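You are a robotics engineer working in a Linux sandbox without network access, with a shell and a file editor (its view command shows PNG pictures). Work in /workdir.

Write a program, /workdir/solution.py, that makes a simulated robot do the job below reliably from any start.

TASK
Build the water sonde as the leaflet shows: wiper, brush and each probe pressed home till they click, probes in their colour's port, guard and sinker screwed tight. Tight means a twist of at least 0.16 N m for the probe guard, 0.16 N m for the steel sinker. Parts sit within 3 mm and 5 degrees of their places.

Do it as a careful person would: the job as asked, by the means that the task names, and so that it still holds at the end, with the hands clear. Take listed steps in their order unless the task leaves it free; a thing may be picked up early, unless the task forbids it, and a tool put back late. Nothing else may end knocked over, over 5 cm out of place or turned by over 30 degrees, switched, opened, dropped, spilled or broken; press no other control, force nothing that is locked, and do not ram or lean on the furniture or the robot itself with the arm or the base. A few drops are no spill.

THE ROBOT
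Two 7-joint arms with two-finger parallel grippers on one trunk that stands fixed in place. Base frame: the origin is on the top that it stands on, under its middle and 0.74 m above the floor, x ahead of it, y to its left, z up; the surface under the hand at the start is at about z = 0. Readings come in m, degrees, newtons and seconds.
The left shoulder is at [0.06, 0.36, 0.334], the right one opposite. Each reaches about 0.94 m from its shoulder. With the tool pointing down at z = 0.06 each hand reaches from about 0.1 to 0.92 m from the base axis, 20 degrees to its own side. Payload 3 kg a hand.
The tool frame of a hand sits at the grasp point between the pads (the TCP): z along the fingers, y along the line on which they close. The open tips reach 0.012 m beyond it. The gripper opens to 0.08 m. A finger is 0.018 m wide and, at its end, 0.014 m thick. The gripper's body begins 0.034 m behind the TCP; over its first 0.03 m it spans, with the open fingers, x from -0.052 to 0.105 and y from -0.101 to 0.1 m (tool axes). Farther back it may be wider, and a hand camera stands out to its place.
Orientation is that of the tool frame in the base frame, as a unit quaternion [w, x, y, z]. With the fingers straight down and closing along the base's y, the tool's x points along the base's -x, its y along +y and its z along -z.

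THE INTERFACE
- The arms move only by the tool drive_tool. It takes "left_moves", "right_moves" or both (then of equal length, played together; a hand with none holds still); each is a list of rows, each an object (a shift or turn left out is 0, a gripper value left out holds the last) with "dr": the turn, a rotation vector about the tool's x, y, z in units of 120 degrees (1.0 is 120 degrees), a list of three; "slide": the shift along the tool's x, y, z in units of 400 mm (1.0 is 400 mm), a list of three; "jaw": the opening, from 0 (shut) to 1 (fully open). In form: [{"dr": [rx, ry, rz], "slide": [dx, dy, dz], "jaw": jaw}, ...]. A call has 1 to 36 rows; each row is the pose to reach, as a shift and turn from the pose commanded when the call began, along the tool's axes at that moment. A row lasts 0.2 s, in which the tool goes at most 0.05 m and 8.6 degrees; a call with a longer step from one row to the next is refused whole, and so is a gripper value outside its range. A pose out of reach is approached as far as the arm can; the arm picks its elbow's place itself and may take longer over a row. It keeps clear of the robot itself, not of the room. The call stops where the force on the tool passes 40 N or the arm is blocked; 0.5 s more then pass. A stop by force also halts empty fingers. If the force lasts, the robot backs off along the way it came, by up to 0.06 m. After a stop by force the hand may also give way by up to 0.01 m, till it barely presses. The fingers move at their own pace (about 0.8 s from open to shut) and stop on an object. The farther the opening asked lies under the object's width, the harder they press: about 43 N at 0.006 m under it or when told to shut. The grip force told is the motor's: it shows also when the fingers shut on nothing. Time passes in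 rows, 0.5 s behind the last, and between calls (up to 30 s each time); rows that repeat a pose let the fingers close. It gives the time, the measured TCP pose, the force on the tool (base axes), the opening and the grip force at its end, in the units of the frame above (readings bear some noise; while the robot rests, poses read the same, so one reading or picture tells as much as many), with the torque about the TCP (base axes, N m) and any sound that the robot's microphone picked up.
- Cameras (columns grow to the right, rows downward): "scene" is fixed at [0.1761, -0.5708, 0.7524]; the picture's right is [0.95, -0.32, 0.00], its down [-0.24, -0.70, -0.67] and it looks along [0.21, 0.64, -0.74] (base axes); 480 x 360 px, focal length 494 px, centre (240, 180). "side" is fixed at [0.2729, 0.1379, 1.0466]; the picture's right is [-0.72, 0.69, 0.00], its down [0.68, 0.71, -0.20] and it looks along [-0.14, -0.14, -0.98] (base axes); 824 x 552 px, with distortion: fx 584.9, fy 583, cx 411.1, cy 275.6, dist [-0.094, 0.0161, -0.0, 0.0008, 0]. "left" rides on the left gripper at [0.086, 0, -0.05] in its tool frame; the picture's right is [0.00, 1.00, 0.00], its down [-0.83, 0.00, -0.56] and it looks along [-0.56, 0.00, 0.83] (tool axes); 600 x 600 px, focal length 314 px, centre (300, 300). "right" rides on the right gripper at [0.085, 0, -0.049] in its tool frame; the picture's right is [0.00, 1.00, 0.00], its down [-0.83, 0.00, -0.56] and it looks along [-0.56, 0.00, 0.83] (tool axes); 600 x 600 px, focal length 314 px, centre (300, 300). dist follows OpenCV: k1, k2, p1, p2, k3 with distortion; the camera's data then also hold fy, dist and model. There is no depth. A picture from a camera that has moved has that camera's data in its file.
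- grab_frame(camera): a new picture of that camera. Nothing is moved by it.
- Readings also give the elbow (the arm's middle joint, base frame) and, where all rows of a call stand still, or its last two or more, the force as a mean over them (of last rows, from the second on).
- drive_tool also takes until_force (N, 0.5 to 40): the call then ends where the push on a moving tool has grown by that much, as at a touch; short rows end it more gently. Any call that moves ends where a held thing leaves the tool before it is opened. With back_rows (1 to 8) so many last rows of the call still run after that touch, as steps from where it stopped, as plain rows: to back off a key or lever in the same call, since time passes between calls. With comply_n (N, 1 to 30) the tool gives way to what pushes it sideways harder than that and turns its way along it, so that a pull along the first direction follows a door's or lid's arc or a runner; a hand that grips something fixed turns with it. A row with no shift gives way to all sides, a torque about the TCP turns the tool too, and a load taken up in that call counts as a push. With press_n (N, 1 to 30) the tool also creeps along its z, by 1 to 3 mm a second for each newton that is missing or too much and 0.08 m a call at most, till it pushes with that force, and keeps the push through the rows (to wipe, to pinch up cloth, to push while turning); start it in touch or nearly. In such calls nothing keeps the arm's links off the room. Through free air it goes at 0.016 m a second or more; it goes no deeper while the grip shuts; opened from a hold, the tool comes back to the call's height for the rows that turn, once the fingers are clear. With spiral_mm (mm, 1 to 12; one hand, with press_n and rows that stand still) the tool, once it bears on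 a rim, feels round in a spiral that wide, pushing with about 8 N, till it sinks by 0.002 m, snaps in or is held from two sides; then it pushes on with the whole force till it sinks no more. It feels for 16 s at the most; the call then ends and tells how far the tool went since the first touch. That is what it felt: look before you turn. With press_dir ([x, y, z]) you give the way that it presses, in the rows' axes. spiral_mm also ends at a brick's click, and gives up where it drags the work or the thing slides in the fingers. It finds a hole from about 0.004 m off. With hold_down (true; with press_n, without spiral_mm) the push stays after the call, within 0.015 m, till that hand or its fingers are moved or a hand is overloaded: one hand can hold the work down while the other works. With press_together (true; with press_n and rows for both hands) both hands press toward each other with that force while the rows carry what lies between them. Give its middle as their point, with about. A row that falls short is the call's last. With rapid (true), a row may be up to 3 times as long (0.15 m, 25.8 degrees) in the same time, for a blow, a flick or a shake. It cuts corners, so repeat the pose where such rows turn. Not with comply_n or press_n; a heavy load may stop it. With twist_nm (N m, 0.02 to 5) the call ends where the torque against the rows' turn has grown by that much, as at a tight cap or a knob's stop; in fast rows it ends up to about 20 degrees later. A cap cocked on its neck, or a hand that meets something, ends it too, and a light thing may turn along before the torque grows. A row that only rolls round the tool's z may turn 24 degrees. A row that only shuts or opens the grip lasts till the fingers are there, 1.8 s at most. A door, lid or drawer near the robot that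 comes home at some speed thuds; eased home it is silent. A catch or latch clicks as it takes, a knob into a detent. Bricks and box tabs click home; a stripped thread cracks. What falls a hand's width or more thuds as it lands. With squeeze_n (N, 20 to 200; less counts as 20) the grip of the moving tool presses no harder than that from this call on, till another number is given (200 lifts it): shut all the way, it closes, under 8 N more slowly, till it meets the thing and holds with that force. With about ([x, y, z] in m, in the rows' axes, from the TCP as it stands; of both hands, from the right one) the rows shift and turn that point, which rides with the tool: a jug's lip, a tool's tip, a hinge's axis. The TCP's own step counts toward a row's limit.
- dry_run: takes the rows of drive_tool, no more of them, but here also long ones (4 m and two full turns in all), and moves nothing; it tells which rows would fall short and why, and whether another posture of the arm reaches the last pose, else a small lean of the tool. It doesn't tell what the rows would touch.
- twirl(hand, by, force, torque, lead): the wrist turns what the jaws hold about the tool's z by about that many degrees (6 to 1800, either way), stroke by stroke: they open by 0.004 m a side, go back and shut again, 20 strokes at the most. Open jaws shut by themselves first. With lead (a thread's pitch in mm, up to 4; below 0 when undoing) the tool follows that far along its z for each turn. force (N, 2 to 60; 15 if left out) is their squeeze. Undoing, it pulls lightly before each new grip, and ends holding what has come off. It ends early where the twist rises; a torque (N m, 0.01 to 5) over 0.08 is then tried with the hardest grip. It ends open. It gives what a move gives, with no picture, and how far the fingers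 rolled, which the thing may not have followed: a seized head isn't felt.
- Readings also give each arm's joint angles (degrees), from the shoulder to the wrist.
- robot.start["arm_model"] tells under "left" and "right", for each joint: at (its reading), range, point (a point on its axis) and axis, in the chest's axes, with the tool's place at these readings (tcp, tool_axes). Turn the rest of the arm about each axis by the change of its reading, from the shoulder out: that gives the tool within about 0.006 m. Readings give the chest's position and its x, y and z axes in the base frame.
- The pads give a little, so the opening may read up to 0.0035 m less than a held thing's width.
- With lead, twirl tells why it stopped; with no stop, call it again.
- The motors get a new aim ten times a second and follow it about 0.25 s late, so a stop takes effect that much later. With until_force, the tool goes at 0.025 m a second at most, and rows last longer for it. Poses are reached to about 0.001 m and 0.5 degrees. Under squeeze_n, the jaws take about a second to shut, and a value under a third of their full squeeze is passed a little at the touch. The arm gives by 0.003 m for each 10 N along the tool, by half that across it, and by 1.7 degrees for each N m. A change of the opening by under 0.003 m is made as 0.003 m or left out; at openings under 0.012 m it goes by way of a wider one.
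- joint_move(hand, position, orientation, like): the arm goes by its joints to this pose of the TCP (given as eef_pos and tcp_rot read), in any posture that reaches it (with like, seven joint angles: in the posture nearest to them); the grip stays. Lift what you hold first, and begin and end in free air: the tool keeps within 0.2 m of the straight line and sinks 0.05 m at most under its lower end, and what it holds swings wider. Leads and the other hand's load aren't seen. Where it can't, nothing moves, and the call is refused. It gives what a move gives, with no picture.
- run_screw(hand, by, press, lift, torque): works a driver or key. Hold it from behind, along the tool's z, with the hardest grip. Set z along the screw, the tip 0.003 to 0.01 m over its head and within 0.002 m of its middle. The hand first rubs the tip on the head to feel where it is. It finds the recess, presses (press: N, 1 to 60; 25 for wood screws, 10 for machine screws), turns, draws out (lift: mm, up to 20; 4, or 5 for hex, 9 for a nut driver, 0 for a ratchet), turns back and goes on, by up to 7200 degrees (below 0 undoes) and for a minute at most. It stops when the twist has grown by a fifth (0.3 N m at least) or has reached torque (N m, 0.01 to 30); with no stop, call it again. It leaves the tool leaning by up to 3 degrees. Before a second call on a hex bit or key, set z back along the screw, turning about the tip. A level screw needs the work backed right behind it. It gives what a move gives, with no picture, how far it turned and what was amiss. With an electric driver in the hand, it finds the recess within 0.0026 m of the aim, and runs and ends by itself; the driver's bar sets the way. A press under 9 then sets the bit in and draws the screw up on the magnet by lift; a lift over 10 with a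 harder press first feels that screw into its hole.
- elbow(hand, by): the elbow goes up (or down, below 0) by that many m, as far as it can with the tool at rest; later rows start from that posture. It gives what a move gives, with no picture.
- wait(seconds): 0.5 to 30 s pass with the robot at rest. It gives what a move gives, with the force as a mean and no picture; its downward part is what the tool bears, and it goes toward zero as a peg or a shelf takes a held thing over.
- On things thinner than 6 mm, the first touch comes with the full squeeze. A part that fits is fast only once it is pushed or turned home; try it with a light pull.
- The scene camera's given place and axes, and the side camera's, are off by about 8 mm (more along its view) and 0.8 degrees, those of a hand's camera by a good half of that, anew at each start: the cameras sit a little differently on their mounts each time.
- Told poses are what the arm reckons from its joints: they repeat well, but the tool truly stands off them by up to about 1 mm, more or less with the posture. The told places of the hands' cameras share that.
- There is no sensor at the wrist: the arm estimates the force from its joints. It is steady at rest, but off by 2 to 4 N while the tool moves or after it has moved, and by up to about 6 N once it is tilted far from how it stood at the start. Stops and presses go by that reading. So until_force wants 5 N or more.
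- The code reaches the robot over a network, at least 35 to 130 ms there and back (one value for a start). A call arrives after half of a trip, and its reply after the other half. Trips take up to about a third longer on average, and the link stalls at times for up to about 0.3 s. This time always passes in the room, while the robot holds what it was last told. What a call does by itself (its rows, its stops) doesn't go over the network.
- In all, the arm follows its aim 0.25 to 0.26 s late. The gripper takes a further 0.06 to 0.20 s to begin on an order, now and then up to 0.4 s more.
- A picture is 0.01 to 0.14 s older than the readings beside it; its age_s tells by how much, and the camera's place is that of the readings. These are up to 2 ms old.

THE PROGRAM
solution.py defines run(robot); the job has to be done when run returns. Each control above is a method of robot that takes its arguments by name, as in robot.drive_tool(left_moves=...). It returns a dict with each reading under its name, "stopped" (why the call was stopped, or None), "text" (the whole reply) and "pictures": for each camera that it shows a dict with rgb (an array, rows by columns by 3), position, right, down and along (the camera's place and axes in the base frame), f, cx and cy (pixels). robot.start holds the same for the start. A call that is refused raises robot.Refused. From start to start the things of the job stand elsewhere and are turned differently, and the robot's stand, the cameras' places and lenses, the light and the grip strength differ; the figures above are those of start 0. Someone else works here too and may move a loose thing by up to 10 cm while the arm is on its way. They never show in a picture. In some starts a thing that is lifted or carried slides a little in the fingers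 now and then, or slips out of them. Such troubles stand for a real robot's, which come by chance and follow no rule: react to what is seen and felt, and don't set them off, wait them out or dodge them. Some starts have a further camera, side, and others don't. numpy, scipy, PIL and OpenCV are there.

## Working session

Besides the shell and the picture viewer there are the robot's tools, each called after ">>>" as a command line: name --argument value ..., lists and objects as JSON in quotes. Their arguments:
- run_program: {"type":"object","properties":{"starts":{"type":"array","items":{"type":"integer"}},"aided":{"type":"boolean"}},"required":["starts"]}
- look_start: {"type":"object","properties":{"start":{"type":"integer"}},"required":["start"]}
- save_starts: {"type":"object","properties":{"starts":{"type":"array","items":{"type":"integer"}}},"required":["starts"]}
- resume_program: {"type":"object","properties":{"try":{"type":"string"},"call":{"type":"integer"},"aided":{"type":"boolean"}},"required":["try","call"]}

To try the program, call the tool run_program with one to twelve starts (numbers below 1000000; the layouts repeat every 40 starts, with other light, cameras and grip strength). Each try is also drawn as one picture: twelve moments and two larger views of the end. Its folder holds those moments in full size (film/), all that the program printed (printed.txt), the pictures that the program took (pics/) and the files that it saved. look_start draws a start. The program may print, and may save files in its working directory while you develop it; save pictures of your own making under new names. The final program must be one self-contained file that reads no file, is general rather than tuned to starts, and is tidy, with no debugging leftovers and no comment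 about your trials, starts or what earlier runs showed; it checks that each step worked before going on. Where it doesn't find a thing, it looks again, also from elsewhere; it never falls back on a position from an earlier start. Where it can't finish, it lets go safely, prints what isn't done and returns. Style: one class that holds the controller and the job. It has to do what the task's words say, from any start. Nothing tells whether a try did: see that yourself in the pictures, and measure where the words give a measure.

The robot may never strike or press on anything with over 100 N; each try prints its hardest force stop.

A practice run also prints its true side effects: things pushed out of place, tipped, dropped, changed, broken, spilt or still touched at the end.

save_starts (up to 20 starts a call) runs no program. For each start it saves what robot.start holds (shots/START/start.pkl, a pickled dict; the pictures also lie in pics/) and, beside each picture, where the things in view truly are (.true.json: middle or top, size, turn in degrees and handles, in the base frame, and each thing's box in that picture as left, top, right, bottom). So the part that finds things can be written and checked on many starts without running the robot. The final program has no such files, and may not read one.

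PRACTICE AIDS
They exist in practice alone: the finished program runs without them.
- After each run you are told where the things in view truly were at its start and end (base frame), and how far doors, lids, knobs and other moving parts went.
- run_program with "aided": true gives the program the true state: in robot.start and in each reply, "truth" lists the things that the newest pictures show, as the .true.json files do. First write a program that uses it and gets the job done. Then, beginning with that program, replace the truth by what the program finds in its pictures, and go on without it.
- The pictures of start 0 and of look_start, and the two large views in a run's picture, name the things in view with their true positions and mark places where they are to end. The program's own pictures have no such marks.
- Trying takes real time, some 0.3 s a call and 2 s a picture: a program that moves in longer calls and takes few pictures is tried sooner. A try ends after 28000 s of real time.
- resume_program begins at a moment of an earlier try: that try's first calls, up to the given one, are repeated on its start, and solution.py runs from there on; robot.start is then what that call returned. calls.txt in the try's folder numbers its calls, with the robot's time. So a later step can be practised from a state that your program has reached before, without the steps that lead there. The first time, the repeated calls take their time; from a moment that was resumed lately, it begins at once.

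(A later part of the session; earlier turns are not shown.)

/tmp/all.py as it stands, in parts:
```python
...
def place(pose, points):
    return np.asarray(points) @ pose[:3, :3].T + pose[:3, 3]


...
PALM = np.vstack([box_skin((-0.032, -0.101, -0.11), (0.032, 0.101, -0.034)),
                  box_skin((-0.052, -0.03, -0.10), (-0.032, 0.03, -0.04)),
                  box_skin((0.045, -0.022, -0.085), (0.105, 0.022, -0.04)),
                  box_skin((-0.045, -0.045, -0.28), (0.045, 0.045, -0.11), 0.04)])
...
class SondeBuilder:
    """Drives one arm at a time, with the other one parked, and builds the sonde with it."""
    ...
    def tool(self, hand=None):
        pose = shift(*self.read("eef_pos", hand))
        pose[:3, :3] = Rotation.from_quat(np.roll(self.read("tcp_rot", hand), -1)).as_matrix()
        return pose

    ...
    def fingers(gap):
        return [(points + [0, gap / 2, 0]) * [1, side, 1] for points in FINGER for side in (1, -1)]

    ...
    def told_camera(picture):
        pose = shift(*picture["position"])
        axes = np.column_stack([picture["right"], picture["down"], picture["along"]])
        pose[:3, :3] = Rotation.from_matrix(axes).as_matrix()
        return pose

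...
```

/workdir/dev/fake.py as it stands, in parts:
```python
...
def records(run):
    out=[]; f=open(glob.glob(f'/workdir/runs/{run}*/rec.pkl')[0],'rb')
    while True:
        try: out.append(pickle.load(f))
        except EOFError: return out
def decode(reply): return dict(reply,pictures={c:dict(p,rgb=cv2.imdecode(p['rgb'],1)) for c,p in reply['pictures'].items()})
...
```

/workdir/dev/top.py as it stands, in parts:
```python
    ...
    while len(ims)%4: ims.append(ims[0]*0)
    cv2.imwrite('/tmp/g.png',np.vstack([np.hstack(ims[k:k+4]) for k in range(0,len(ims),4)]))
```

```bash
cd /workdir && cat src/see.py
```

```text
    # ---------------------------------------------------------------- seeing

    def look(self):
        """Takes a picture with the working hand's camera."""
        picture = self.robot.grab_frame(camera=self.hand)["pictures"][self.hand]
        return self.make_view(picture, self.hand, self.read("finger_gap"))

    @staticmethod
    def told_camera(picture):
        pose = shift(*picture["position"])
        axes = np.column_stack([picture["right"], picture["down"], picture["along"]])
        pose[:3, :3] = Rotation.from_matrix(axes).as_matrix()
        return pose

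    def make_view(self, picture, hand, gap):
        """A picture without colour cast, with the fingers masked and the table's brightness mapped."""
        told = self.told_camera(picture)
        view = Record(hand=hand, told=told, tool=told @ inv(self.mounts[hand]), f=picture["f"],
                      centre=np.array([picture["cx"], picture["cy"]]) - 0.5, cues={})
        rgb = cv2.GaussianBlur(picture["rgb"].astype(np.float32), (0, 0), 0.7) + 2
        hidden = np.zeros(rgb.shape[:2], np.uint8)
        palm = np.array([(x, y, -0.0325) for x in (-0.032, 0.032) for y in (-0.101, 0.101)])
        for points in self.fingers(gap) + [palm]:
            outline = self.project(view, place(view.tool, points))
            cv2.fillConvexPoly(hidden, cv2.convexHull(outline.round().astype(np.int32)), 1)
        margin = 5 if hand in self.seats else 25
        view.clear = cv2.dilate(hidden, np.ones((margin, margin), np.uint8)) == 0

        grey = rgb.mean(axis=2)
        plain = view.clear & (np.abs(grey - cv2.blur(grey, (9, 9))) < 0.04 * grey)
        plain &= (grey > 0.6 * np.median(grey[plain])) & (rgb.max(axis=2) < 250)
        cast = self.casts.setdefault(hand, np.median(rgb[plain] / grey[plain, None], axis=0))
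        view.rgb = rgb / cast
        view.grey = view.rgb.mean(axis=2)
        share = plain.astype(np.float32)
        view.light = ((cv2.blur(share * view.grey, (151, 151)) + 0.02 * np.median(view.grey[plain]))
                      / (cv2.blur(share, (151, 151)) + 0.02))
        return view

    def camera(self, view):
        return view.told @ self.corrections[view.hand]

    def project(self, view, points):
        local = place(inv(self.camera(view)), points)
        return local[..., :2] / np.maximum(local[..., 2:], 0.005) * view.f + view.centre

    @staticmethod
    def sample(image, pixels):
        return cv2.remap(image, pixels.astype(np.float32), None, cv2.INTER_LINEAR)

    @staticmethod
    def cue(view, name):
        """Where the view shows a colour: 1 for yes, -1 for no and 0 behind the fingers.
        The cue 'edges' is the gradient of the log brightness instead."""
        if name not in view.cues:
            red, green, blue = cv2.split(view.rgb)
            if name == "edges":
                level = cv2.GaussianBlur(np.log(view.grey + 0.1 * view.light), (0, 0), 0.8)
                view.cues[name] = np.dstack(np.gradient(level)[::-1]) * view.clear[..., None]
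                return view.cues[name]
            if name == "dark":
                value = (0.45 - view.grey / view.light) / 0.12
            elif name == "cream":
                warmth = cv2.blur((red - blue) / (red + blue), (3, 3))
                value = np.minimum((warmth - 0.022) / 0.012, (view.grey / view.light - 0.6) / 0.1)
                value = cv2.morphologyEx(value, cv2.MORPH_CLOSE, np.ones((5, 5), np.uint8))
            else:
                hue, saturation = HUES[name]
                chroma = (red - (green + blue) / 2 + 0.866j * (green - blue)) * np.exp(-1j * np.radians(hue))
                strength = (chroma.real - 2 * np.abs(chroma.imag)).astype(np.float32)
                peak = cv2.dilate(strength, np.ones((5, 5), np.uint8))
                value = 4 * strength / np.maximum(peak, saturation * view.grey + 0.06 * view.light) - 2
            view.cues[name] = (np.clip(value, -1, 1) * view.clear).astype(np.float32)
        return view.cues[name]

    def outlines(self, view, model, pose):
        """The pieces of a model as (weight, polygon in the picture), from far to near."""
        height = place(inv(pose), self.camera(view)[:3, 3])[Z]
        drawn = [p for p in model.pieces if p.weight is not None]
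        if not drawn:
            return []
        drawn.sort(key=lambda p: -abs(height - (p.bottom + p.top) / 2))
        pixels = self.project(view, place(pose, [p.corners for p in drawn])).astype(np.float32)
        return [(p.weight, cv2.convexHull(corners)[:, 0]) for p, corners in zip(drawn, pixels)]

    def edge_matcher(self, view, model):
        """A function that rates how well the view's edges run along the model's outline at a pose."""
        slopes = self.cue(view, "edges")

        def match(pose):
            values = []
            for weight, outline in self.outlines(view, model, pose):
                if weight > 0:
                    loop = np.vstack([outline, outline[:1]])
                    along = np.r_[0, np.cumsum(norm(np.diff(loop, axis=0), axis=1))]
                    stops = np.linspace(0, along[-1], 48, endpoint=False)
                    points = np.column_stack([np.interp(stops, along, side) for side in loop.T])
                    tangent = np.roll(points, -1, axis=0) - np.roll(points, 1, axis=0)
                    tangent /= norm(tangent, axis=1, keepdims=True) + 1e-9
                    slope = self.sample(slopes, points[None])[0]
                    across = np.abs(slope[:, 0] * tangent[:, 1] - slope[:, 1] * tangent[:, 0])
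                    lengthwise = np.abs((slope * tangent).sum(axis=1))
                    values.append(np.mean((across - lengthwise) / (across + lengthwise + 0.03)))
            return np.mean(values)

        return match

    def area_matcher(self, view, name, pose, reach):
        """A function that rates how well the model covers its colour at poses within reach of this one.
        A dark thing is also rated by the sharpness of its silhouette, which its shadow lacks."""
        model, eye, middle = MODELS[name], self.camera(view)[:3, 3], self.middle(name, pose)
        pixels = np.vstack([outline for _, outline in self.outlines(view, model, pose)]).clip(-100, 700)
        band = 2 + 0.08 * np.ptp(pixels, axis=0).min()
        border = band + reach * view.f / norm(middle - eye)
        corner = pixels.min(axis=0) - border
        extent = pixels.max(axis=0) + border - corner
        scale = min(4, 220 / extent.max())
        size = tuple(int(side) + 1 for side in extent * scale)

        def polygon(outline):
            return np.round((outline - corner) * scale * 16).astype(np.int32)

        def cut_out(cue):
            window = cv2.warpAffine(self.cue(view, cue), np.c_[scale * np.eye(2), -scale * corner], size)
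            for other, where in self.things.items():
                centre = self.middle(other, where)
                if other != name and norm((centre - eye)[:2]) < norm((middle - eye)[:2]) and 2 * centre[Z] > middle[Z]:
                    for _, outline in self.outlines(view, MODELS[other], where):
                        cv2.fillConvexPoly(window, polygon(outline), 0, shift=4)
            return window

        colour, outflow = cut_out(model.cue), None
        if model.cue == "dark":
            slopes = cut_out("edges")
            slopes /= norm(slopes, axis=2, keepdims=True) + 0.06
            outflow = np.gradient(slopes[..., 0], axis=1) + np.gradient(slopes[..., 1], axis=0)

        def match(trial):
            canvas = np.zeros(colour.shape, np.float32)
            polygons = [(weight, polygon(outline)) for weight, outline in self.outlines(view, model, trial)]
            cv2.polylines(canvas, [points for _, points in polygons], True, -1, int(2 * band * scale) + 1, shift=4)
            for weight, points in polygons:
                cv2.fillConvexPoly(canvas, points, weight, shift=4)
            inside, outside = np.maximum(canvas, 0), np.maximum(-canvas, 0)
            area = (np.vdot(inside, colour) / (inside.sum() + 1) - np.vdot(outside, colour) / (outside.sum() + 1)) / 2
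            if outflow is None:
                return area
            girth = cv2.arcLength(cv2.convexHull(np.vstack([points for _, points in polygons])), True) / 16
            return 0.3 * area + 0.7 * outflow[canvas >= 0.1].sum() / girth

        return match

    def rater(self, name, pose, views, reach):
        """A function that rates from 0 to 1 how well poses near this one fit the views that show it."""
        model, matchers, shown = MODELS[name], [], 0
        corners = place(pose, [p.corners for p in model.pieces if p.weight and p.weight > 0])
        for view in views:
            share = self.sample(view.clear.astype(np.float32), self.project(view, corners)).mean()
            if share > 0.1:
                shown += share
                matchers.append(self.edge_matcher(view, model) if model.cue == "edges"
                                else self.area_matcher(view, name, pose, reach))
        return lambda trial: sum(match(trial) for match in matchers) / max(shown, min(len(views), 1.5))

    def middle(self, name, pose=None):
        return place(self.things[name] if pose is None else pose, (0, 0, MODELS[name].pieces[-1].top / 2))

    def rate(self, name, pose, views):
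        return self.rater(name, pose, views, 0)(pose)

    def fit(self, name, pose, views, reach, pivot=None, freedoms=None, stiffness=0.0):
        """Refines a pose against the views and returns (rating, pose). The pose moves by the listed
        freedoms (three shifts, three turns) of the pivot frame; by default it slides on the table."""
        model = MODELS[name]
        corners = np.vstack([p.corners for p in model.pieces])
        if pivot is None:
            pivot = shift(*place(pose, corners).mean(axis=0))
            freedoms = [0, 1] if pose[Z, Z] > 0.99 and not model.symmetry else [0, 1, 5]
        units = np.where(np.array(freedoms) < 3, 1, 2 / np.ptp(corners, axis=0).max())
        rate, local = self.rater(name, pose, views, 2 * reach), inv(pivot) @ pose

        def moved(values):
            vector = np.zeros(6)
            vector[freedoms] = values * units
            return pivot @ motion(vector) @ local

        def loss(values):
            return stiffness * (values @ values) - rate(moved(values))

        count = len(freedoms)
        steps = np.linspace(-reach, reach, 9 if model.cue == "edges" else 3)
        values = min((np.r_[a, b, np.zeros(count - 2)] for a in steps for b in steps), key=loss)
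        for size in (steps[1] - steps[0]) * np.array([0.5, 0.15]):
            simplex = values + np.vstack([np.zeros(count), size * np.eye(count)])
            result = minimize(loss, values, method="Nelder-Mead", options=dict(
                initial_simplex=simplex, xatol=size / 20, fatol=1, maxfev=50 * count))
            values = result.x
        return -result.fun, moved(values)

    @staticmethod
    def grid(centre, radius, step, height):
        offsets = np.arange(-radius, radius + step / 2, step)
        x, y = np.meshgrid(centre[X] + offsets, centre[Y] + offsets)
        return np.dstack([x, y, np.full_like(x, height)])

    @staticmethod
    def peaks(evidence, points, spacing, count):
        """The grid points of the highest local maxima."""
        kernel = np.ones((2 * int(spacing) + 3,) * 2, np.uint8)
        tops = (evidence >= cv2.dilate(evidence, kernel)) & (evidence > np.median(evidence) + 1e-3)
        return points[tops][np.argsort(-evidence[tops])[:count]]

    def seeds(self, name, rest, views, centre, radius):
        """Places near the centre where the views agree that such a thing might lie."""
        model = MODELS[name]
        corners = place(rest, np.vstack([p.corners for p in model.pieces if p.weight and p.weight > 0]))
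        size = np.sort(np.ptp(corners, axis=0))[1]
        if model.cue == "edges":
            step, face = 0.0015, model.pieces[-1]
            points = self.grid(centre, radius, step, corners[:, Z].max())
            evidence = np.zeros(points.shape[:2], np.float32)
            for view in views:
                level = self.sample(np.log(view.grey + 0.1 * view.light), self.project(view, points))
                slope = np.nan_to_num(np.dstack(np.gradient(level)[::-1]))
                for angle in np.radians(np.arange(0, 360, 20)):
                    ray = np.array([np.cos(angle), np.sin(angle)], np.float32)
                    across, lengthwise = np.abs(slope @ ray), np.abs(slope @ (ray[::-1] * np.float32([-1, 1])))
                    evidence += cv2.warpAffine((across - lengthwise) / (across + lengthwise + 0.03),
                                               np.c_[np.eye(2), -ray * face.radius / step], evidence.shape)
        else:
            step = max(0.002, size / 20)
            points = self.grid(centre, radius, step, corners[:, Z].mean())
            evidence = np.mean([np.maximum(self.sample(self.cue(view, model.cue), self.project(view, points)), 0)
                                for view in views], axis=0) ** 2
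        evidence[norm(points[..., :2] - centre[:2], axis=2) > radius] = 0
        evidence[evidence > 0] *= self.is_free(name, points[evidence > 0])
        if model.cue != "edges":
            evidence = cv2.GaussianBlur(evidence, (0, 0), size / step / 3)
        return [shift(*(seed - corners.mean(axis=0))[:2]) for seed in self.peaks(evidence, points, size / step / 2, 6)]

    def is_free(self, name, points):
        """Which points are where a thing of this name can be: not inside another, nor behind the robot."""
        return (self.distance(points, (name, "rack")) > 0) & (points[:, X] > 0.03) | name.endswith("ring")

    def find(self, name, views, centre, radius, rests=None):
        """The best (rating, pose) for a thing that rests within radius of the centre."""
        model, found = MODELS[name], [(0.0, None)]
        corners = np.vstack([p.corners for p in model.pieces])
        core = 0.8 * corners + 0.2 * corners.mean(axis=0)
        size = np.sort(np.ptp(corners, axis=0))
        for rest in rests or model.rests:
            yaws = range(0, model.symmetry if rest[Z, Z] > 0.99 else 360, 20) or [0]
            steps = np.array([-1, 0, 1]) * size[1] / 5 if size[1] > 0.05 else [0]
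            middle, guesses = shift(*self.middle(name, rest)[:2]), []
            for seed in self.seeds(name, rest, views, np.asarray(centre), radius):
                rate = self.rater(name, seed @ rest, views, size[2] / 2)
                for yaw in yaws:
                    poses = [shift(x, y) @ seed @ middle @ turn(Z, yaw) @ inv(middle) @ rest for x in steps for y in steps]
                    guesses.append(max(((rate(pose), pose) for pose in poses), key=first))
            for _, guess in sorted(guesses, key=first)[-6:]:
                rating, pose = self.fit(name, guess, views, min(size[1] / 3, 0.012))
                found.append((rating * self.is_free(name, place(pose, core)).all(), pose))
        return max(found, key=first)
```

```bash
cd /workdir && cat src/job.py
```

```text
    # ---------------------------------------------------------------- finding the things

    def look_from(self, tool):
        self.travel(tool, FULL_OPENING)
        return self.look()

    def look_over(self, point, aside, height=0.33):
        """A picture of a place from a little to its side, with a calibrated hand that gets there easily."""
        span = {hand: norm(point[:2] - SHOULDERS[hand][:2]) for hand in self.seats}
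        self.use(min(span, key=lambda hand: abs(span[hand] - 0.4) - 0.25 * (hand == self.hand)))
        way = point[:2] - SHOULDERS[self.hand][:2]
        yaw = bearing(way)
        spot = place(shift(*SHOULDERS[self.hand][:2]) @ turn(Z, yaw), (np.clip(norm(way), 0.33, 0.62), aside, height))
        spot[X] = max(spot[X], 0.22)
        return self.look_from(pointing(spot, yaw, -10))

    def find_rings(self, views):
        """The five port rings by colour, from the view that shows them best; None if none shows them."""
        step, best = 0.0015, (0.3, None, None)
        radii = step * np.hypot(*np.mgrid[-22:23, -22:23])
        circle = np.uint8(np.abs(radii - PORT_CIRCLE) < 0.003)
        zones = [(radii > inner) & (radii < outer) for inner, outer in ((0.005, 0.008), (-1, 0.003), (0.01, 0.013))]
        ring = sum(weight * zone / zone.sum() for weight, zone in zip((0.5, -0.2, -0.3), zones))
        for view in views:
            points = self.grid(view.tool[:3, 3], 0.34, step, HEAD)
            pixels = self.project(view, points)
            layers = [cv2.filter2D(self.sample(self.cue(view, colour), pixels), -1, ring) for colour in COLOURS]
            evidence = np.min([cv2.dilate(layer, circle) for layer in layers], axis=0)
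            if evidence.max() > best[0]:
                best = evidence.max(), view, points[evidence > 0.9 * evidence.max()][0]
        _, view, centre = best
        found = {colour: self.find(f"{colour} ring", [view], centre, 0.045) for colour in COLOURS} if view else {}
        if found and all(rating > 0.15 for rating, _ in found.values()):
            return {colour: pose[:3, 3] for colour, (_, pose) in found.items()}
        return None

    def calibrate(self, rings):
        """Looks at the rings from all round, then solves for the camera's mount and the sonde's pose."""
        hand, centre = self.hand, np.mean(list(rings.values()), axis=0)
        angles = {colour: bearing(centre - ring) for colour, ring in rings.items()}
        yaw = np.degrees(np.angle(np.exp(5j * np.radians(list(angles.values()))).sum())) / 5
        ports = {colour: turn(Z, 72 * round((angle - yaw) / 72)) @ shift(-PORT_CIRCLE)
                 for colour, angle in angles.items()}
        values, sightings = np.r_[np.zeros(6), centre[:2], np.radians(yaw)], []

        def adopt(values):
            self.corrections[hand] = motion(values[:6])
            self.things["sonde"] = motion([*values[6:8], 0, 0, 0, values[8]])
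            return {colour: place(self.things["sonde"] @ port, (0, 0, HEAD)) for colour, port in ports.items()}

        def errors(values):
            rings = adopt(values)
            misses = [self.project(view, rings[colour]) - pixel for view, colour, pixel in sightings]
            return np.r_[np.ravel(misses), values[:3] / 0.012, values[3:6] / 0.025]

        for roll, height, aside in CALIBRATION:
            rings, heading = adopt(values), bearing(centre - SHOULDERS[hand]) - roll * MIRROR[hand][6]
            view = self.look_from(pointing((*values[6:8], height), heading) @ shift(aside, aside))
            for colour, ring in rings.items():
                rating, pose = self.find(f"{colour} ring", [view], ring, 0.02)
                if rating > 0.4:
                    sightings.append((view, colour, self.project(view, pose[:3, 3])))
            values = least_squares(errors, values, x_scale=0.001, loss="soft_l1").x
        if len(sightings) < 15 or np.median(np.abs(errors(values))) > 1.5:
            raise RuntimeError("the port rings are not seen clearly")
        self.seats[hand], self.ports = self.things["sonde"], ports

    def find_leaflet(self, views):
        """Notes the leaflet's easel, which the arms must keep away from."""
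        poses = [shift(x, y) @ self.things["sonde"] @ MODELS["leaflet"].rests[0]
                 for x in np.arange(0.08, 0.3, 0.04) for y in np.arange(-0.25, 0.26, 0.05)]
        pose = max(poses, key=lambda pose: self.rate("leaflet", pose, views))
        for _ in range(2):
            rating, pose = self.fit("leaflet", pose, views, 0.03)
        if rating > 0.2:
            self.things["leaflet"] = pose
            self.things["easel"] = pose @ inv(MODELS["leaflet"].rests[0]) @ shift(0.195)

    def find_rack(self, views, centre, radius):
        """Finds the probes that stand in the rack by their colours, and the wiper in the remaining cell."""
        names = [name for name in PARTS if name.endswith("probe") and name not in self.built]
        rating, anchor = self.find(names[-1], views, centre, radius, PARTS[names[-1]].rests[:1])
        if rating < SEEN:
            return
        racks = [shift(*anchor[:2, 3]) @ turn(Z, yaw) @ shift(*-cell[:2])
                 for cell in RACK_CELLS[:3] for yaw in range(0, 360, 3)]
        sleeves = np.array([place(rack, RACK_CELLS) for rack in racks]).reshape(-1, 1, 3)
        sleeves = sleeves + np.linspace((0, 0, 0.03), (0, 0, 0.06), 5)
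        evidence = np.stack([sum(self.sample(self.cue(view, PARTS[name].cue), self.project(view, sleeves)).sum(axis=1)
                                 for view in views).reshape(len(racks), -1) for name in names], axis=1)
        best = np.argmax([table[linear_sum_assignment(-table)].sum() for table in evidence])
        rack, cells = racks[best], list(linear_sum_assignment(-evidence[best])[1])
        found = {}
        for name, cell in zip(names, cells):
            rating, pose = self.fit(name, shift(*place(rack, RACK_CELLS[cell])), views, 0.004)
            if rating > SEEN:
                self.note(name, pose)
                found[cell] = complex(*pose[:2, 3])
        if len(found) > 2:
            seen, ideal = np.array(list(found.values())), RACK_CELLS[list(found)] @ (1, 1j, 0)
            yaw = np.angle(np.vdot(ideal - ideal.mean(), seen - seen.mean()))
            middle = np.mean(seen - ideal * np.exp(1j * yaw))
            self.things["rack"] = motion([middle.real, middle.imag, 0, 0, 0, yaw])
        if len(found) == len(COLOURS) and "wiper" not in self.built:
            pose = shift(*place(self.things["rack"], np.delete(RACK_CELLS, cells, axis=0)[0]))
            if self.rate("wiper", pose, views) > SEEN:
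                self.note("wiper", pose)

    def note(self, name, pose):
        self.things[name] = pose
        self.lost.discard(name)

    def recognise(self, name, views, centre, radius):
        """Notes a part if the views show it within radius of the centre."""
        if name in RACKED:
            self.find_rack(views, centre, radius + 0.1)
        if name in self.lost or name not in RACKED:
            rating, pose = self.find(name, views, centre, radius)
            if rating > SEEN:
                self.note(name, pose)

    def survey(self):
        """Finds the sonde, calibrates each hand that reaches it, and finds everything round it."""
        views = []
        for hand, ahead in itertools.product(SHOULDERS, (0.27, 0.36)):
            if hand not in self.seats and (ahead == 0.27 or not self.seats and hand == "right"):
                self.use(hand)
                own = [self.look_from(pointing((ahead, y, 0.43), 0, -10)) for y in SURVEY[hand]]
                rings = self.find_rings(own)
                if rings and max(norm(ring - SHOULDERS[hand]) for ring in rings.values()) < 0.75:
                    self.calibrate(rings)
                    views += own
        if not self.seats:
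            raise RuntimeError("the sonde is not found")
        centre = self.things["sonde"][:3, 3]
        self.lost = set(PARTS)
        self.find_leaflet(views)
        self.find_rack(views, centre, WORKSPACE)
        for name in ("guard", "brush", "sinker"):
            self.recognise(name, views, centre, WORKSPACE)

    def locate(self, name):
        """Looks for a part where it was last, then in ever wider circles."""
        self.lost.add(name)
        sonde = self.things["sonde"][:3, 3]
        last = self.middle(name) if name in self.things else sonde
        places = [last, last] + [sonde + (x, y, 0) for x, y in ((0, -0.2), (0, 0.2), (-0.12, 0), (0.12, -0.3))]
        for count, point in enumerate(places):
            views = [self.look_over(point, aside, 0.43 if count else 0.33) for aside in (-0.05, 0.05)]
            self.recognise(name, views, point, 0.3 if count else 0.13)
            if name not in self.lost:
                for other in set(self.things) & set(PARTS) - {name, *self.built, *RACKED}:
                    if norm(self.middle(other) - self.middle(name)) < 0.25:
                        self.recognise(other, views, self.middle(other), 0.12)
                return
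        raise RuntimeError("it is not found")

    # ---------------------------------------------------------------- planning

    def home(self, name, hand):
        """The pose of a part once it is built in, as this hand reckons it."""
        port = self.ports.get(PARTS[name].cue, turn(Z, 90))
        return self.seats[hand] @ port @ shift(z=PARTS[name].home)

    def effort(self, hand, tool, gap, name):
        """The cost of having the hand at this pose: its strain, and its nearness to other things."""
        points = place(tool, np.vstack([PALM] + self.fingers(gap)))
        room = self.distance(points, (name,)).min() if points[:, Z].min() > 0.0015 else 0
        return self.posture(hand, tool)[0] + 0.01 / room if room > 0.001 else np.inf

    def grasps(self, name):
        """Ways to take a part, as (cost, tilt, tool pose in the part's frame)."""
        model, pose = PARTS[name], self.things[name]
        upright = pose[Z, Z] > 0.9
        spins = range(0, 360, model.symmetry or (15 if upright else 180))
        for tilt in (0, 12, -12, 25, -25) if upright else (45, -45, 60, -60, 75, -75, 90, -90):
            for spin in spins:
                height = model.grip + 0.0004 * abs(tilt) * (upright and name in RACKED)
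                grasp = shift(z=min(height, model.pieces[-1].top)) @ turn(Z, spin) @ turn(Y, 180 - tilt)
                points = np.vstack([PALM] + self.fingers(model.width + SLACK))
                lift = 0.002 - place(pose @ grasp, points[len(PALM):])[:, Z].min()
                grasp = inv(pose) @ shift(z=np.clip(lift, 0, 0.008)) @ pose @ grasp
                if self.distance_to([(UPRIGHT, model.pieces)], place(grasp, points)).min() > 0.001:
                    yield abs(tilt) / 10 if upright else 0, tilt, grasp

    def best_goal(self, name, hand, grasp, goals):
        """Among goals and the turns that a part's symmetry allows, the easiest (cost, pose) for this grasp."""
        model, poses = PARTS[name], []
        for goal in goals:
            spins = range(0, 360, model.symmetry or (9 if len(goals) == 1 else 30))
            poses += [goal @ turn(Z, spin) for spin in (spins if goal[Z, Z] > 0.9 else (0, 180))]
        return min(((self.effort(hand, pose @ grasp, model.width + 0.006, name), pose) for pose in poses),
                   key=first, default=(np.inf, None))

    def plan(self, name, goals=None):
        """The easiest hand and grasp to take a part to one of the goals, or else home; None if all are bad."""
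        model, pose, options = PARTS[name], self.things[name], []
        for hand, (cost, tilt, grasp) in itertools.product(self.seats, list(self.grasps(name))):
            if goals is None and name == "guard" and tilt:
                continue
            cost += self.effort(hand, pose @ grasp, model.width + SLACK, name) + 0.7 * (hand != self.hand)
            cost += sum(4 for failed_hand, tool in self.failed_grasps
                        if failed_hand == hand and max(np.divide(apart(tool, pose @ grasp), (0.01, 20))) < 1)
            options.append(Record(cost=cost, hand=hand, tilt=tilt, grasp=grasp))
        best, tried = Record(cost=WORST), set()
        for option in sorted(options, key=lambda option: option.cost):
            if option.cost < best.cost and (option.hand, option.tilt) not in tried:
                tried.add((option.hand, option.tilt))
                cost, option.goal = self.best_goal(name, option.hand, option.grasp,
                                                   goals or [self.home(name, option.hand)])
                option.cost += cost
                best = min(best, option, key=lambda option: option.cost)
        return best if best.cost < WORST else None

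    def free_spots(self, name):
        """Bare places on the top near the sonde, on the side away from the rack, that a hand reaches well."""
        sonde = self.things["sonde"][:3, 3]
        points = self.grid(sonde, 0.26, 0.02, 0.02)
        room = self.distance(points.reshape(-1, 3), (name,)).reshape(points.shape[:2])
        span = np.min([np.abs(norm(points[..., :2] - SHOULDERS[hand][:2], axis=2) - 0.44)
                       for hand in self.seats], axis=0)
        rack = self.things.get("rack", shift(y=1))[:3, 3] - sonde
        usable = (room > 0.065) & ((points - sonde) @ rack < 0.5 * rack @ rack)
        merit = np.float32(usable * (1 + np.minimum(room, 0.15) - np.maximum(span, 0.1) - span / 10))
        return [shift(*spot[:2]) for spot in self.peaks(merit, points, 1, 4)]

    def plan_aside(self, name):
        """A plan to stand a part on a free spot or, failing that, to lay it there."""
        spots, rests = self.free_spots(name), PARTS[name].rests
        standing = [spot @ rests[0] for spot in spots if name not in RACKED]
        lying = [spot @ turn(Z, yaw) @ rest for spot in spots[:2] for yaw in range(0, 360, 45) for rest in rests[1:]]
        return standing and self.plan(name, standing) or lying and self.plan(name, lying)

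    # ---------------------------------------------------------------- handling the parts

    def pick(self, name, plan):
        """Looks at the part from just above, takes it and lifts it."""
        model, pose = PARTS[name], self.things[name]
        self.use(plan.hand)
        self.failed_grasps.append((plan.hand, pose @ plan.grasp))
        self.travel(shift(z=HOVER) @ pose @ plan.grasp, model.width + SLACK, HOVER)
        for _ in range(3):
            rating, seen = self.fit(name, pose, [self.look()], 0.005)
            error, pose = apart(pose @ plan.grasp, seen @ plan.grasp)[0], seen
            if rating < SEEN or error > 0.015:
                self.lost.add(name)
                raise RuntimeError("it is not where it was")
            self.settle(shift(z=HOVER) @ pose @ plan.grasp)
            if error < 0.003:
                break
        self.things[name] = pose
        self.lost.add(name)
        if self.lower(HOVER, 8):
            raise RuntimeError("the hand met something on its way down")
        self.settle(pose @ plan.grasp)
        self.set_jaws(0)
        if not self.holds(name):
            raise RuntimeError("the fingers missed it")
        offset = inv(self.tool()) @ self.things.pop(name)
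        self.held = Record(name=name, offset=shift(y=-place(offset, (0, 0, model.grip))[Y]) @ offset)
        self.failed_grasps.pop()
        self.follow([shift(z=0.02) @ self.tool()], [shift(z=HOVER) @ self.tool()])

    def let_go(self):
        """Opens the fingers a little round the held part and notes where it is."""
        held, self.held = self.held, None
        self.note(held.name, self.tool() @ held.offset)
        self.set_jaws(PARTS[held.name].width + 0.008)

    def check_hold(self):
        """Looks at the held part to learn how it sits in the fingers."""
        name, tool = self.held.name, self.tool()
        rating, pose = self.fit(name, tool @ self.held.offset, [self.look()], 0.003, tool,
                                [1, 2, 5] if PARTS[name].symmetry else [1, 2], 1000)
        if rating > SEEN:
            self.held.offset = inv(tool) @ pose

    def put_down(self, goal):
        self.travel(shift(z=HOVER) @ goal @ inv(self.held.offset), depth=HOVER)
        if not self.lower(HOVER + 0.012, 6):
            raise RuntimeError("the top was not felt under it")
        self.press(2, 3)
        self.let_go()
        self.rise(self.tool()[Z, 3] + HOVER)

    def fetch(self, name):
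        """Takes a part so that it can be built in, first standing it up or moving it to a better place."""
        for _ in range(3):
            if name in self.lost or name not in RACKED:
                self.locate(name)
            plan = self.plan(name)
            if plan:
                return self.pick(name, plan)
            plan = self.plan_aside(name)
            if not plan:
                break
            self.pick(name, plan)
            self.put_down(plan.goal)
        raise RuntimeError("there is no way to take it")

    def height_over_home(self):
        return (self.tool() @ self.held.offset)[Z, 3] - PARTS[self.held.name].home

    def offer(self):
        """Carries the held part over its seat and lowers it until it touches."""
        name = self.held.name
        cost, goal = self.best_goal(name, self.hand, inv(self.held.offset), [self.home(name, self.hand)])
        if cost > WORST:
            raise RuntimeError("its seat cannot be reached with this grasp")
        top = max([HEAD] + [PARTS[other].home + PARTS[other].pieces[-1].top for other in self.built])
        height = top + 0.02 - goal[Z, 3]
        self.travel(shift(z=height) @ goal @ inv(self.held.offset), depth=height)
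        self.check_hold()
        self.clicked = False
        for stage in (height, PARTS[name].entry + 0.006):
            if self.height_over_home() > stage + 0.01 and self.lower(self.height_over_home() - stage):
                return
            self.settle(shift(z=stage) @ goal @ inv(self.held.offset))
        self.lower(stage + 0.004)

    def push_harder(self):
        """Takes the sideways load off a part that is pressed in its seat, and pushes on in small steps."""
        for _ in range(6):
            force = self.read("force")
            if self.clicked or self.drive([self.change_to(shift(*0.00015 * force[:2], -0.001) @ self.tool())]):
                return

    def click_home(self):
        """Presses the offered part into its seat until it clicks."""
        entry = PARTS[self.held.name].entry
        self.press(30, 8)
        if not self.clicked and self.height_over_home() > entry - 0.003:
            self.press(5, 4)
            self.press(30, 4, spiral_mm=4)
        if not self.clicked and self.height_over_home() < entry - 0.003:
            self.push_harder()
        self.press(2, 6)
        if not self.clicked or self.height_over_home() > 0.005:
            raise RuntimeError("it did not click home")

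    def start_thread(self):
        """Feels for the thread until the offered part stands on its start."""
        model = PARTS[self.held.name]
        for _ in range(3):
            if self.height_over_home() < THREAD_TURNS * model.lead + 0.0025:
                return self.press(2, 3)
            self.press(10, 4, spiral_mm=4)
            self.press(2, 3)
            self.lower(self.height_over_home() + 0.002)
        raise RuntimeError("it did not find its thread")

    def take_for_stroke(self, name, turned):
        """Winds the open hand back and grips the part on its thread. Returns the roll that is left."""
        model, (begin, end) = PARTS[name], STROKE[self.hand]
        self.set_jaws(model.width + SLACK)
        self.roll((begin - self.read("joint angles")[6]) * MIRROR[self.hand][6])
        height = model.grip + model.lead * max(THREAD_TURNS - turned / 360, 0)
        self.settle(pointing(place(self.home(name, self.hand), (0, 0, height)), bearing(self.tool()[:2, Y]) - 90))
        self.set_jaws(0)
        if not self.holds(name):
            self.lost.add(name)
            raise RuntimeError("it is not on its thread")
        return abs(end - self.read("joint angles")[6])

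    def screw_tight(self, name):
        """Turns the part down its thread until it twice resists a twist well above the one asked for."""
        model = PARTS[name]
        grip = place(self.home(name, self.hand), (0, 0, model.grip + THREAD_TURNS * model.lead))
        if self.tool()[Z, Z] > -0.999 or norm(self.tool()[:3, 3] - grip) > 0.01:
            self.rise(self.tool()[Z, 3] + HOVER)
            self.travel(pointing(grip + (0, 0, HOVER), bearing(grip - SHOULDERS[self.hand])), FULL_OPENING, HOVER)
            self.lower(HOVER, 8)
        turned, left, resisted = 0.0, 0.0, False
        while turned < 360 * (THREAD_TURNS + 2):
            if left < 15 or resisted:
                left = self.take_for_stroke(name, turned)
            free = 360 * THREAD_TURNS - 70 - turned
            fast = free > 15 and not resisted
            went, stopped = self.roll(min(left, free) if fast else left, 23 if fast else 4, model.lead, twist_nm=TWIST)
            if stopped and resisted and went < 20:
                return self.set_jaws(model.width + SLACK)
            turned, left, resisted = turned + went, left - went, bool(stopped)
        raise RuntimeError("it does not get tight")

    def recover(self, name):
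        """Frees the hand after a trouble and lifts it clear, with the part if it still holds it."""
        if self.held and not self.holds(name):
            self.let_go()
            self.lost.add(name)
        elif not self.held:
            self.set_jaws(max(self.read("finger_gap"), PARTS[name].width + 0.008))
        self.rise(min(self.tool()[Z, 3] + 0.1, HIGH))

    def build_in(self, name):
        """One step of the leaflet, begun again from where things are if something goes wrong."""
        seated, trouble = False, None
        for _ in range(ATTEMPTS):
            try:
                if trouble:
                    self.recover(name)
                if not seated or name in self.lost:
                    if not self.held:
                        self.fetch(name)
                    self.offer()
                    self.start_thread() if PARTS[name].lead else self.click_home()
                    self.let_go()
                    seated = True
                if PARTS[name].lead:
                    self.screw_tight(name)
                self.things[name] = shift(z=PARTS[name].home - self.things[name][Z, 3]) @ self.things[name]
                self.rise(self.tool()[Z, 3] + HOVER)
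                return self.built.append(name)
            except self.troubles as error:
                trouble = f"{name}: {error}"
                print("Trouble with the", trouble)
        raise RuntimeError(trouble)

    def withdraw(self):
        """Sets down what is still held and takes the hand away."""
        try:
            if self.held and self.holds(self.held.name):
                name = self.held.name
                self.rise(self.tool()[Z, 3] + HOVER)
                self.put_down(self.best_goal(name, self.hand, inv(self.held.offset), self.free_spots(name))[1])
            self.rise(HIGH)
        except self.troubles as error:
            print("Trouble in withdrawing:", error)

    def work(self):
        try:
            self.survey()
            for name in PARTS:
                self.build_in(name)
            print("The sonde is built.")
        except self.troubles as error:
            print(f"Stopped ({error}). Not built in:", ", ".join(name for name in PARTS if name not in self.built))
        self.withdraw()


def run(robot):
    SondeBuilder(robot).work()
```

```bash
cd /workdir && cat mk.sh rs.sh dev/harness.py dev/fake.py dev/pl.py dev/ed.py dev/e1.py; ls runs runs/019_start48/pics
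```

```text
#!/bin/bash
# mk.sh [dev [extra python line]]
cd /workdir
cat src/head.py src/move.py src/see.py src/job.py > solution.py
if [ "$1" = dev ]; then cat dev/harness.py >> solution.py; echo "$2" >> solution.py; fi
python -c "import solution" && wc -l solution.py; rm -rf __pycache__
#!/bin/bash
# rs.sh state.pkl [script.py]
cd /workdir; ./mk.sh dev "STATE = '$(base64 -w0 $1)'"; [ -n "$2" ] && cat $2 >> solution.py; true


# ======================================================================= development harness
import pickle, time, traceback
np.set_printoptions(precision=4, suppress=True, linewidth=220)
TRUE = {"wiper": "wiper motor", "red probe": "conductivity probe", "yellow probe": "oxygen probe", "green probe": "turbidity probe",
        "blue probe": "acidity probe", "purple probe": "nitrate probe", "brush": "wiper brush", "guard": "probe guard", "sinker": "steel sinker"}
LOG = None
def log(*a):
    if LOG: print(*a, file=LOG, flush=True)
    else: print(*a)

class Recorder:
    def __init__(s, robot):
        s.r, s.start, s.Refused, s.n, s.truth = robot, robot.start, robot.Refused, 0, {}
        s.f = open("rec.pkl", "wb"); s.save("start", {}, robot.start)
    def save(s, name, kw, reply):
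        reply = dict(reply)
        for t in reply.get("truth") or []: s.truth[t["name"]] = t
        reply["pictures"] = {c: dict(p, rgb=cv2.imencode(".png", p["rgb"])[1]) for c, p in (reply.get("pictures") or {}).items() if c in SHOULDERS}
        pickle.dump((name, kw, reply), s.f); s.f.flush()
    def __getattr__(s, name):
        def call(**kw):
            s.n += 1
            try: l = getattr(s.r, name)(**kw)
            except s.Refused as e:
                log(f"  #{s.n} {name} REFUSED {e}"); pickle.dump((name, kw, str(e)), s.f); raise
            s.save(name, kw, l)
            h = kw.get("hand") or ("left" if "left_moves" in kw else "right")
            if name in ("drive_tool", "joint_move", "elbow"):
                known = ("time", "left_", "right_", "chest", "left j", "right j", "stops so", "truth")
                extra = [x[:200] for x in l["text"].split("\n") if not x.startswith(known)]
                opt = {k: v for k, v in kw.items() if not k.endswith("moves") and k not in ("press_dir", "hand", "position", "orientation", "like")}
                f = lambda k, d: " ".join(f"{v:.{d}f}" for v in l[h + k])
                log(f"  #{s.n} t{l['time']} {h[0]} {len(kw.get(h + '_moves', ''))or 'JM'} {opt or ''} p[{f('_eef_pos', 4)}] F[{f('_force', 0)}] Tz{l[h + '_wrist_torque'][2]:.2f} g{l[h + '_finger_gap']} q[{f('_joint angles', 0)}]", *extra)
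            elif name == "dry_run" and "short" in l["text"]: log(f"  #{s.n} dry", l["text"][:300])
            return l
        return call

class Dev(SondeBuilder):
    def err(s, name, pose):
        t = s.robot.truth.get(TRUE.get(name))
        if not t or pose is None: return ""
        e = (place(pose, (0, 0, PARTS[name].pieces[-1].top / 2)) - t["centre"]) * 1e3
        return f"err[{e[0]:.1f} {e[1]:.1f} {e[2]:.1f}] yaw {bearing(pose[:2, X] if pose[Z, Z] > .9 else pose[:2, Z]):.1f} true {t['yaw']} tilt {t['tilt']}"
    def look(s):
        v = super().look(); v.n = s.robot.n; return v
    def note(s, name, pose):
        super().note(name, pose); log("note", name, pose[:3, 3], s.err(name, pose))
    def fit(s, name, pose, views, reach, *a):
        r, p = super().fit(name, pose, views, reach, *a)
        if a or reach == 0.005: log("held" if a else "hover", name, f"#{views[0].n} r{r:.2f} d", (p - pose)[:3, 3].round(4) * 1e3, s.err(name, p))
        return r, p
    def find(s, name, views, *a):
        r, p = super().find(name, views, *a)
        if "ring" not in name: log("find", name, [v.n for v in views], f"r{r:.2f}", s.err(name, p))
        return r, p
    def calibrate(s, rings):
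        super().calibrate(rings); c = s.corrections[s.hand]; p = s.seats[s.hand]
        log("calib", s.hand, c[:3, 3].round(4) * 1e3, spin_of(c).round(2), "sonde", p[:2, 3], round(bearing(p[:2, X]), 2), {k: round(bearing(v[:2, 3])) for k, v in s.ports.items()})
    def plan(s, name, goals=None):
        t = time.time(); p = super().plan(name, goals)
        log("plan", name, len(goals or ""), p and f"{p.hand} tilt {p.tilt} cost {p.cost:.1f} goal {p.goal[:3, 3]}", f"{time.time() - t:.1f}s"); return p
    def recover(s, name):
        log("RECOVER", name); super().recover(name)
    def build_in(s, name):
        if name in s.built: return
        log("=====", name, "after call", s.robot.n); pickle.dump(s.state(), open(f"state_{s.robot.n}.pkl", "wb")); super().build_in(name)
    def state(s):
        return {k: v for k, v in s.__dict__.items() if k not in ("robot", "reply", "troubles")}
    def survey(s):
        if STATE: return
        super().survey()
        if ONLY_SURVEY: print("lost", s.lost); raise RuntimeError("survey only")

ONLY_SURVEY, STATE, SCRIPT = False, None, None
def run(robot):
    global LOG
    LOG = open("log.txt", "w")
    if STATE:
        import base64
        b = Dev.__new__(Dev); b.__dict__.update(pickle.loads(base64.b64decode(STATE)), robot=Recorder(robot), reply=robot.start, troubles=(RuntimeError, robot.Refused))
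    else: b = Dev(Recorder(robot))
    try: SCRIPT(b) if SCRIPT else b.work()
    except Exception: print(traceback.format_exc()[-900:])
    print("time", b.reply["time"])
import sys,pickle,glob,time,json
src=''.join(open(f'/workdir/{f}.py').read() for f in('src/head','src/move','src/see','src/job','dev/harness'))
open('/tmp/all.py','w').write(src); exec(compile(src,'/tmp/all.py','exec'))
class Refused(Exception): pass
def records(run):
    out=[]; f=open(glob.glob(f'/workdir/runs/{run}*/rec.pkl')[0],'rb')
    while True:
        try: out.append(pickle.load(f))
        except EOFError: return out
def decode(reply): return dict(reply,pictures={c:dict(p,rgb=cv2.imdecode(p['rgb'],1)) for c,p in reply['pictures'].items()})
class Replay:
    """Plays back a recorded try; stops where the program leaves the record."""
    def __init__(s,run,upto=10**9):
        s.rec=records(run); s.start=decode(s.rec[0][2]); s.Refused=Refused; s.n=0; s.truth={}; s.upto=upto
    def __getattr__(s,name):
        def call(**kw):
            s.n+=1
            if s.n>=len(s.rec) or s.n>s.upto or s.rec[s.n][0]!=name: raise EOFError(s.n)
            r=s.rec[s.n][2]
            if isinstance(r,str): raise Refused(r)
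            for t in r.get('truth') or []: s.truth[t['name']]=t
            return decode(r)
        return call
def draw(b,view,items,s=2):
    im=np.clip(view.rgb[...,::-1]*170/np.median(view.light),0,255).astype(np.uint8); im[~view.clear]=im[~view.clear]*0.75; im=cv2.resize(im,None,fx=s,fy=s,interpolation=cv2.INTER_CUBIC)
    for n,p in items:
        if p is not None:
            for w,o in b.outlines(view,MODELS[n],p): cv2.polylines(im,[np.round(((o+.5)*s-.5)*16).astype(np.int32)],True,(0,255,255),1,cv2.LINE_AA,4)
    return np.ascontiguousarray(im[::-1,::-1])
def allviews(run,b=None):
    """Every picture of a try as a view, with the call number and the truth at that time."""
    rec=records(run); b=b or Dev(Record(start=decode(rec[0][2]),Refused=Refused,truth={},n=0)); last=rec[0][2]; V=[]
    for n,(name,kw,r) in enumerate(rec):
        if isinstance(r,str): continue
        if 'left_finger_gap' in r: last=r
        if name=='grab_frame':
            h=kw['camera']; v=b.make_view(decode(r)['pictures'][h],h,last[h+'_finger_gap']); v.n=n; v.truth={t['name']:t for t in r.get('truth') or []}; V.append(v)
    return b,V
def surveyed(run):
    """Replays the calibration of a try and returns the builder and all views."""
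    class D(Dev):
        def find_leaflet(s,views): raise EOFError
    global LOG
    LOG=open('/dev/null','w'); b=D(Replay(run))
    try: b.survey()
    except EOFError: pass
    b.__class__=Dev; LOG=None
    return allviews(run,b)
def true_guard(t): return shift(*t['centre'][:2],0.0425)@turn(Z,t['yaw']-90)@turn(Y,90)@shift(z=-0.0655)
def crop(b,v,im,point,half,size=300):
    c=b.project(v,np.array(point)); r=half*v.f/norm(b.camera(v)[:3,3]-point); s=im.shape[0]/600
    c=(599-c+.5)*s; k=size/(2*r*s); return cv2.warpAffine(im,np.array([[k,0,size/2-k*c[0]],[0,k,size/2-k*c[1]]]),(size,size),flags=cv2.INTER_CUBIC)
from fake import *
L=pickle.load(open('layouts.pkl','rb'))
def setup(s):
    d=pickle.load(open(f'/workdir/shots/{s}/start.pkl','rb')); b=SondeBuilder(Record(start=d,Refused=Refused)); b.hand='right'
    c=L[s]['sonde']; c=(0.24,-0.04) if c[0]<0.26 else (0.29,round(c[1]*20)/20); S=shift(*c); b.things['sonde']=S
    b.seats={h:S for h in SHOULDERS if norm(S[:2,3]-SHOULDERS[h][:2])<0.7}
    b.ports={k:turn(Z,a+180)@shift(-PORT_CIRCLE) for k,a in{'red':-108,'yellow':-36,'green':36,'blue':180,'purple':108}.items()}
    T={t['name']:t for t in L[s]['things'] if t['name']!='leaflet' or abs(t['centre'][1]-c[1])<0.3}
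    w=T['wiper motor']; rack=shift(*w['centre'][:2])@turn(Z,w['yaw'])@shift(-0.05,0.025); b.things['rack']=rack
    for n,cell in zip(RACKED,((.05,-.025),(-.05,-.025),(.05,.025),(0,-.025),(0,.025),(-.05,.025))): b.things[n]=shift(*place(rack,(*cell,RACK_FOOT)))
    if 'leaflet' in T: t=T['leaflet']; b.things['easel']=shift(*t['centre'][:2])@turn(Z,t['yaw']+90)@shift(0.098)
    else: b.things['easel']=shift(0.70,c[1])
    t=T['wiper brush']; b.things['brush']=shift(*t['centre'][:2])@turn(Z,t['yaw'])
    t=T['probe guard']; b.things['guard']=true_guard(dict(t,yaw=t['yaw']+7.6)); b.things['sinker']=shift(*T['steel sinker']['centre'][:2])
    return b
def sim(s,names=PARTS):
    b=setup(s); out=[]; t0=time.time()
    for n in PARTS:
        txt=''; p=None
        for k in range(3 if n in names else 0):
            p=b.plan(n)
            if p: b.hand=p.hand; txt+=f"{p.hand[0]}{p.tilt or ''}:{p.cost:.0f}"; break
            q=b.plan_aside(n)
            if not q: txt+='FAIL'; break
            b.hand=q.hand; b.things[n]=q.goal; txt+=f"{q.hand[0]}{q.tilt or ''}:{q.cost:.0f}{'S' if q.goal[Z,Z]>.9 else 'L'}>"
        b.things[n]=b.home(n,b.hand); b.built.append(n); out.append(txt)
    print(s,' '.join(out),f'{time.time()-t0:.0f}s',flush=True)
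if __name__=='__main__':
    for s in map(int,sys.argv[1:]): sim(s)
def sub(f,a,b):
    s=open(f'/workdir/src/{f}.py').read(); assert s.count(a)==1,(f,s.count(a),a); open(f'/workdir/src/{f}.py','w').write(s.replace(a,b))
def between(f,a,b,new):
    s=open(f'/workdir/src/{f}.py').read(); i=s.index(a); j=s.index(b,i); open(f'/workdir/src/{f}.py','w').write(s[:i]+new+s[j:])
def SCRIPT(b):
    b.travel(pointing((0.42,-0.2,0.2),0),0.03)
    for d in [0,0,1e-4,1e-4,1e-4,5e-4,5e-4,5e-4,-5e-4,-5e-4,-5e-4,-3e-4,0.005,-0.005,0.005,-0.005,0.005,-0.005]: b.drive([[d,0,0,0,0,0]])
    for d in [0.005,-0.005,0.005,-0.005]: b.drive([[d,0,0,0,0,0]]*4)
    for d in [0.01,-0.01,0.01,-0.01]: b.drive([[0,0,d/2,0,0,0],[0,0,d,0,0,0]],until_force=8)
    b.travel(pointing((0.42,-0.08,0.42),0),0.03)
    b.hand='left'; b.travel(pointing((0.42,0.25,0.40),-90,50),0.08); b.look()
    for y in(90,180):
        b.hand='right'; b.travel(pointing((0.42,-0.08,0.42),y)); b.hand='left'; b.look()
runs:
002_start1
004_start0
005_start0
006_start0
007_start0
008_start0
009_start0
010_start0
011_start0
012_start0
013_start0
014_start0
015_start42
015_start44
015_start48
015_start49
016_start48
016_start49
017_start48
017_start49
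017_start54
018_start48
019_start48

runs/019_start48/pics:
086_left.json
086_left.png
089_left.json
089_left.png
091_left.json
091_left.png
```

View /workdir/start0/pics/000_scene.png

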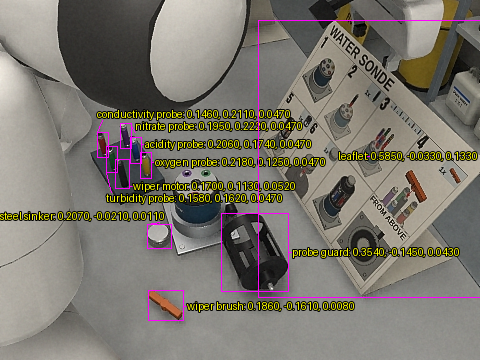

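```bash
cd /workdir/dev && cat > hp.py <<'EOF'
from fake import *
rec=records('019_start48'); last=None; ims=[]
for n,(name,kw,r) in enumerate(rec):
    if isinstance(r,str): continue
    if 'left_finger_gap' in r: last=r
    if name=='grab_frame':
        p=decode(r)['pictures']['left']; b=SondeBuilder.__new__(SondeBuilder); b.reply=last; T=b.tool('right'); C=b.told_camera(p)
        s=3; im=cv2.resize(p['rgb'][...,::-1],None,fx=s,fy=s,interpolation=cv2.INTER_CUBIC); raw=im.copy()
        def pr(P): l=place(inv(C),P); return (l[...,:2]/l[...,2:]*p['f']+[p['cx'],p['cy']])*s
        for q in pr(place(T,np.vstack([PALM]+b.fingers(last['right_finger_gap'])))): cv2.circle(im,tuple(q.round().astype(int)),1,(0,0,255),-1)
        c=pr(place(T,[(0,0,-0.07)]))[0].astype(int); h=330
        cut=lambda a: np.pad(a,((h,h),(h,h),(0,0)))[c[1]:c[1]+2*h,c[0]:c[0]+2*h]
        ims.append(np.vstack([cut(raw),cut(im)])); print(n,T.round(3),C.round(3))
cv2.imwrite('/tmp/g.png',np.hstack(ims)[::-1,::-1])
EOF
python hp.py
```

```text
32 [[-1.     0.004 -0.002  0.42 ]
 [ 0.004  1.     0.002 -0.08 ]
 [ 0.002  0.002 -1.     0.421]
 [ 0.     0.     0.     1.   ]] [[ 1.    -0.006 -0.001  0.419]
 [-0.002 -0.094 -0.996  0.344]
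 [ 0.005  0.996 -0.094  0.366]
 [ 0.     0.     0.     1.   ]]
34 [[-0.    -1.     0.004  0.42 ]
 [-1.    -0.    -0.001 -0.08 ]
 [ 0.001 -0.004 -1.     0.42 ]
 [ 0.     0.     0.     1.   ]] [[ 1.    -0.005 -0.001  0.419]
 [-0.002 -0.096 -0.995  0.344]
 [ 0.005  0.995 -0.096  0.366]
 [ 0.     0.     0.     1.   ]]
36 [[ 1.     0.004 -0.004  0.42 ]
 [ 0.004 -1.    -0.002 -0.08 ]
 [-0.004  0.002 -1.     0.42 ]
 [ 0.     0.     0.     1.   ]] [[ 1.    -0.005 -0.001  0.419]
 [-0.002 -0.096 -0.995  0.344]
 [ 0.005  0.995 -0.096  0.366]
 [ 0.     0.     0.     1.   ]]
```

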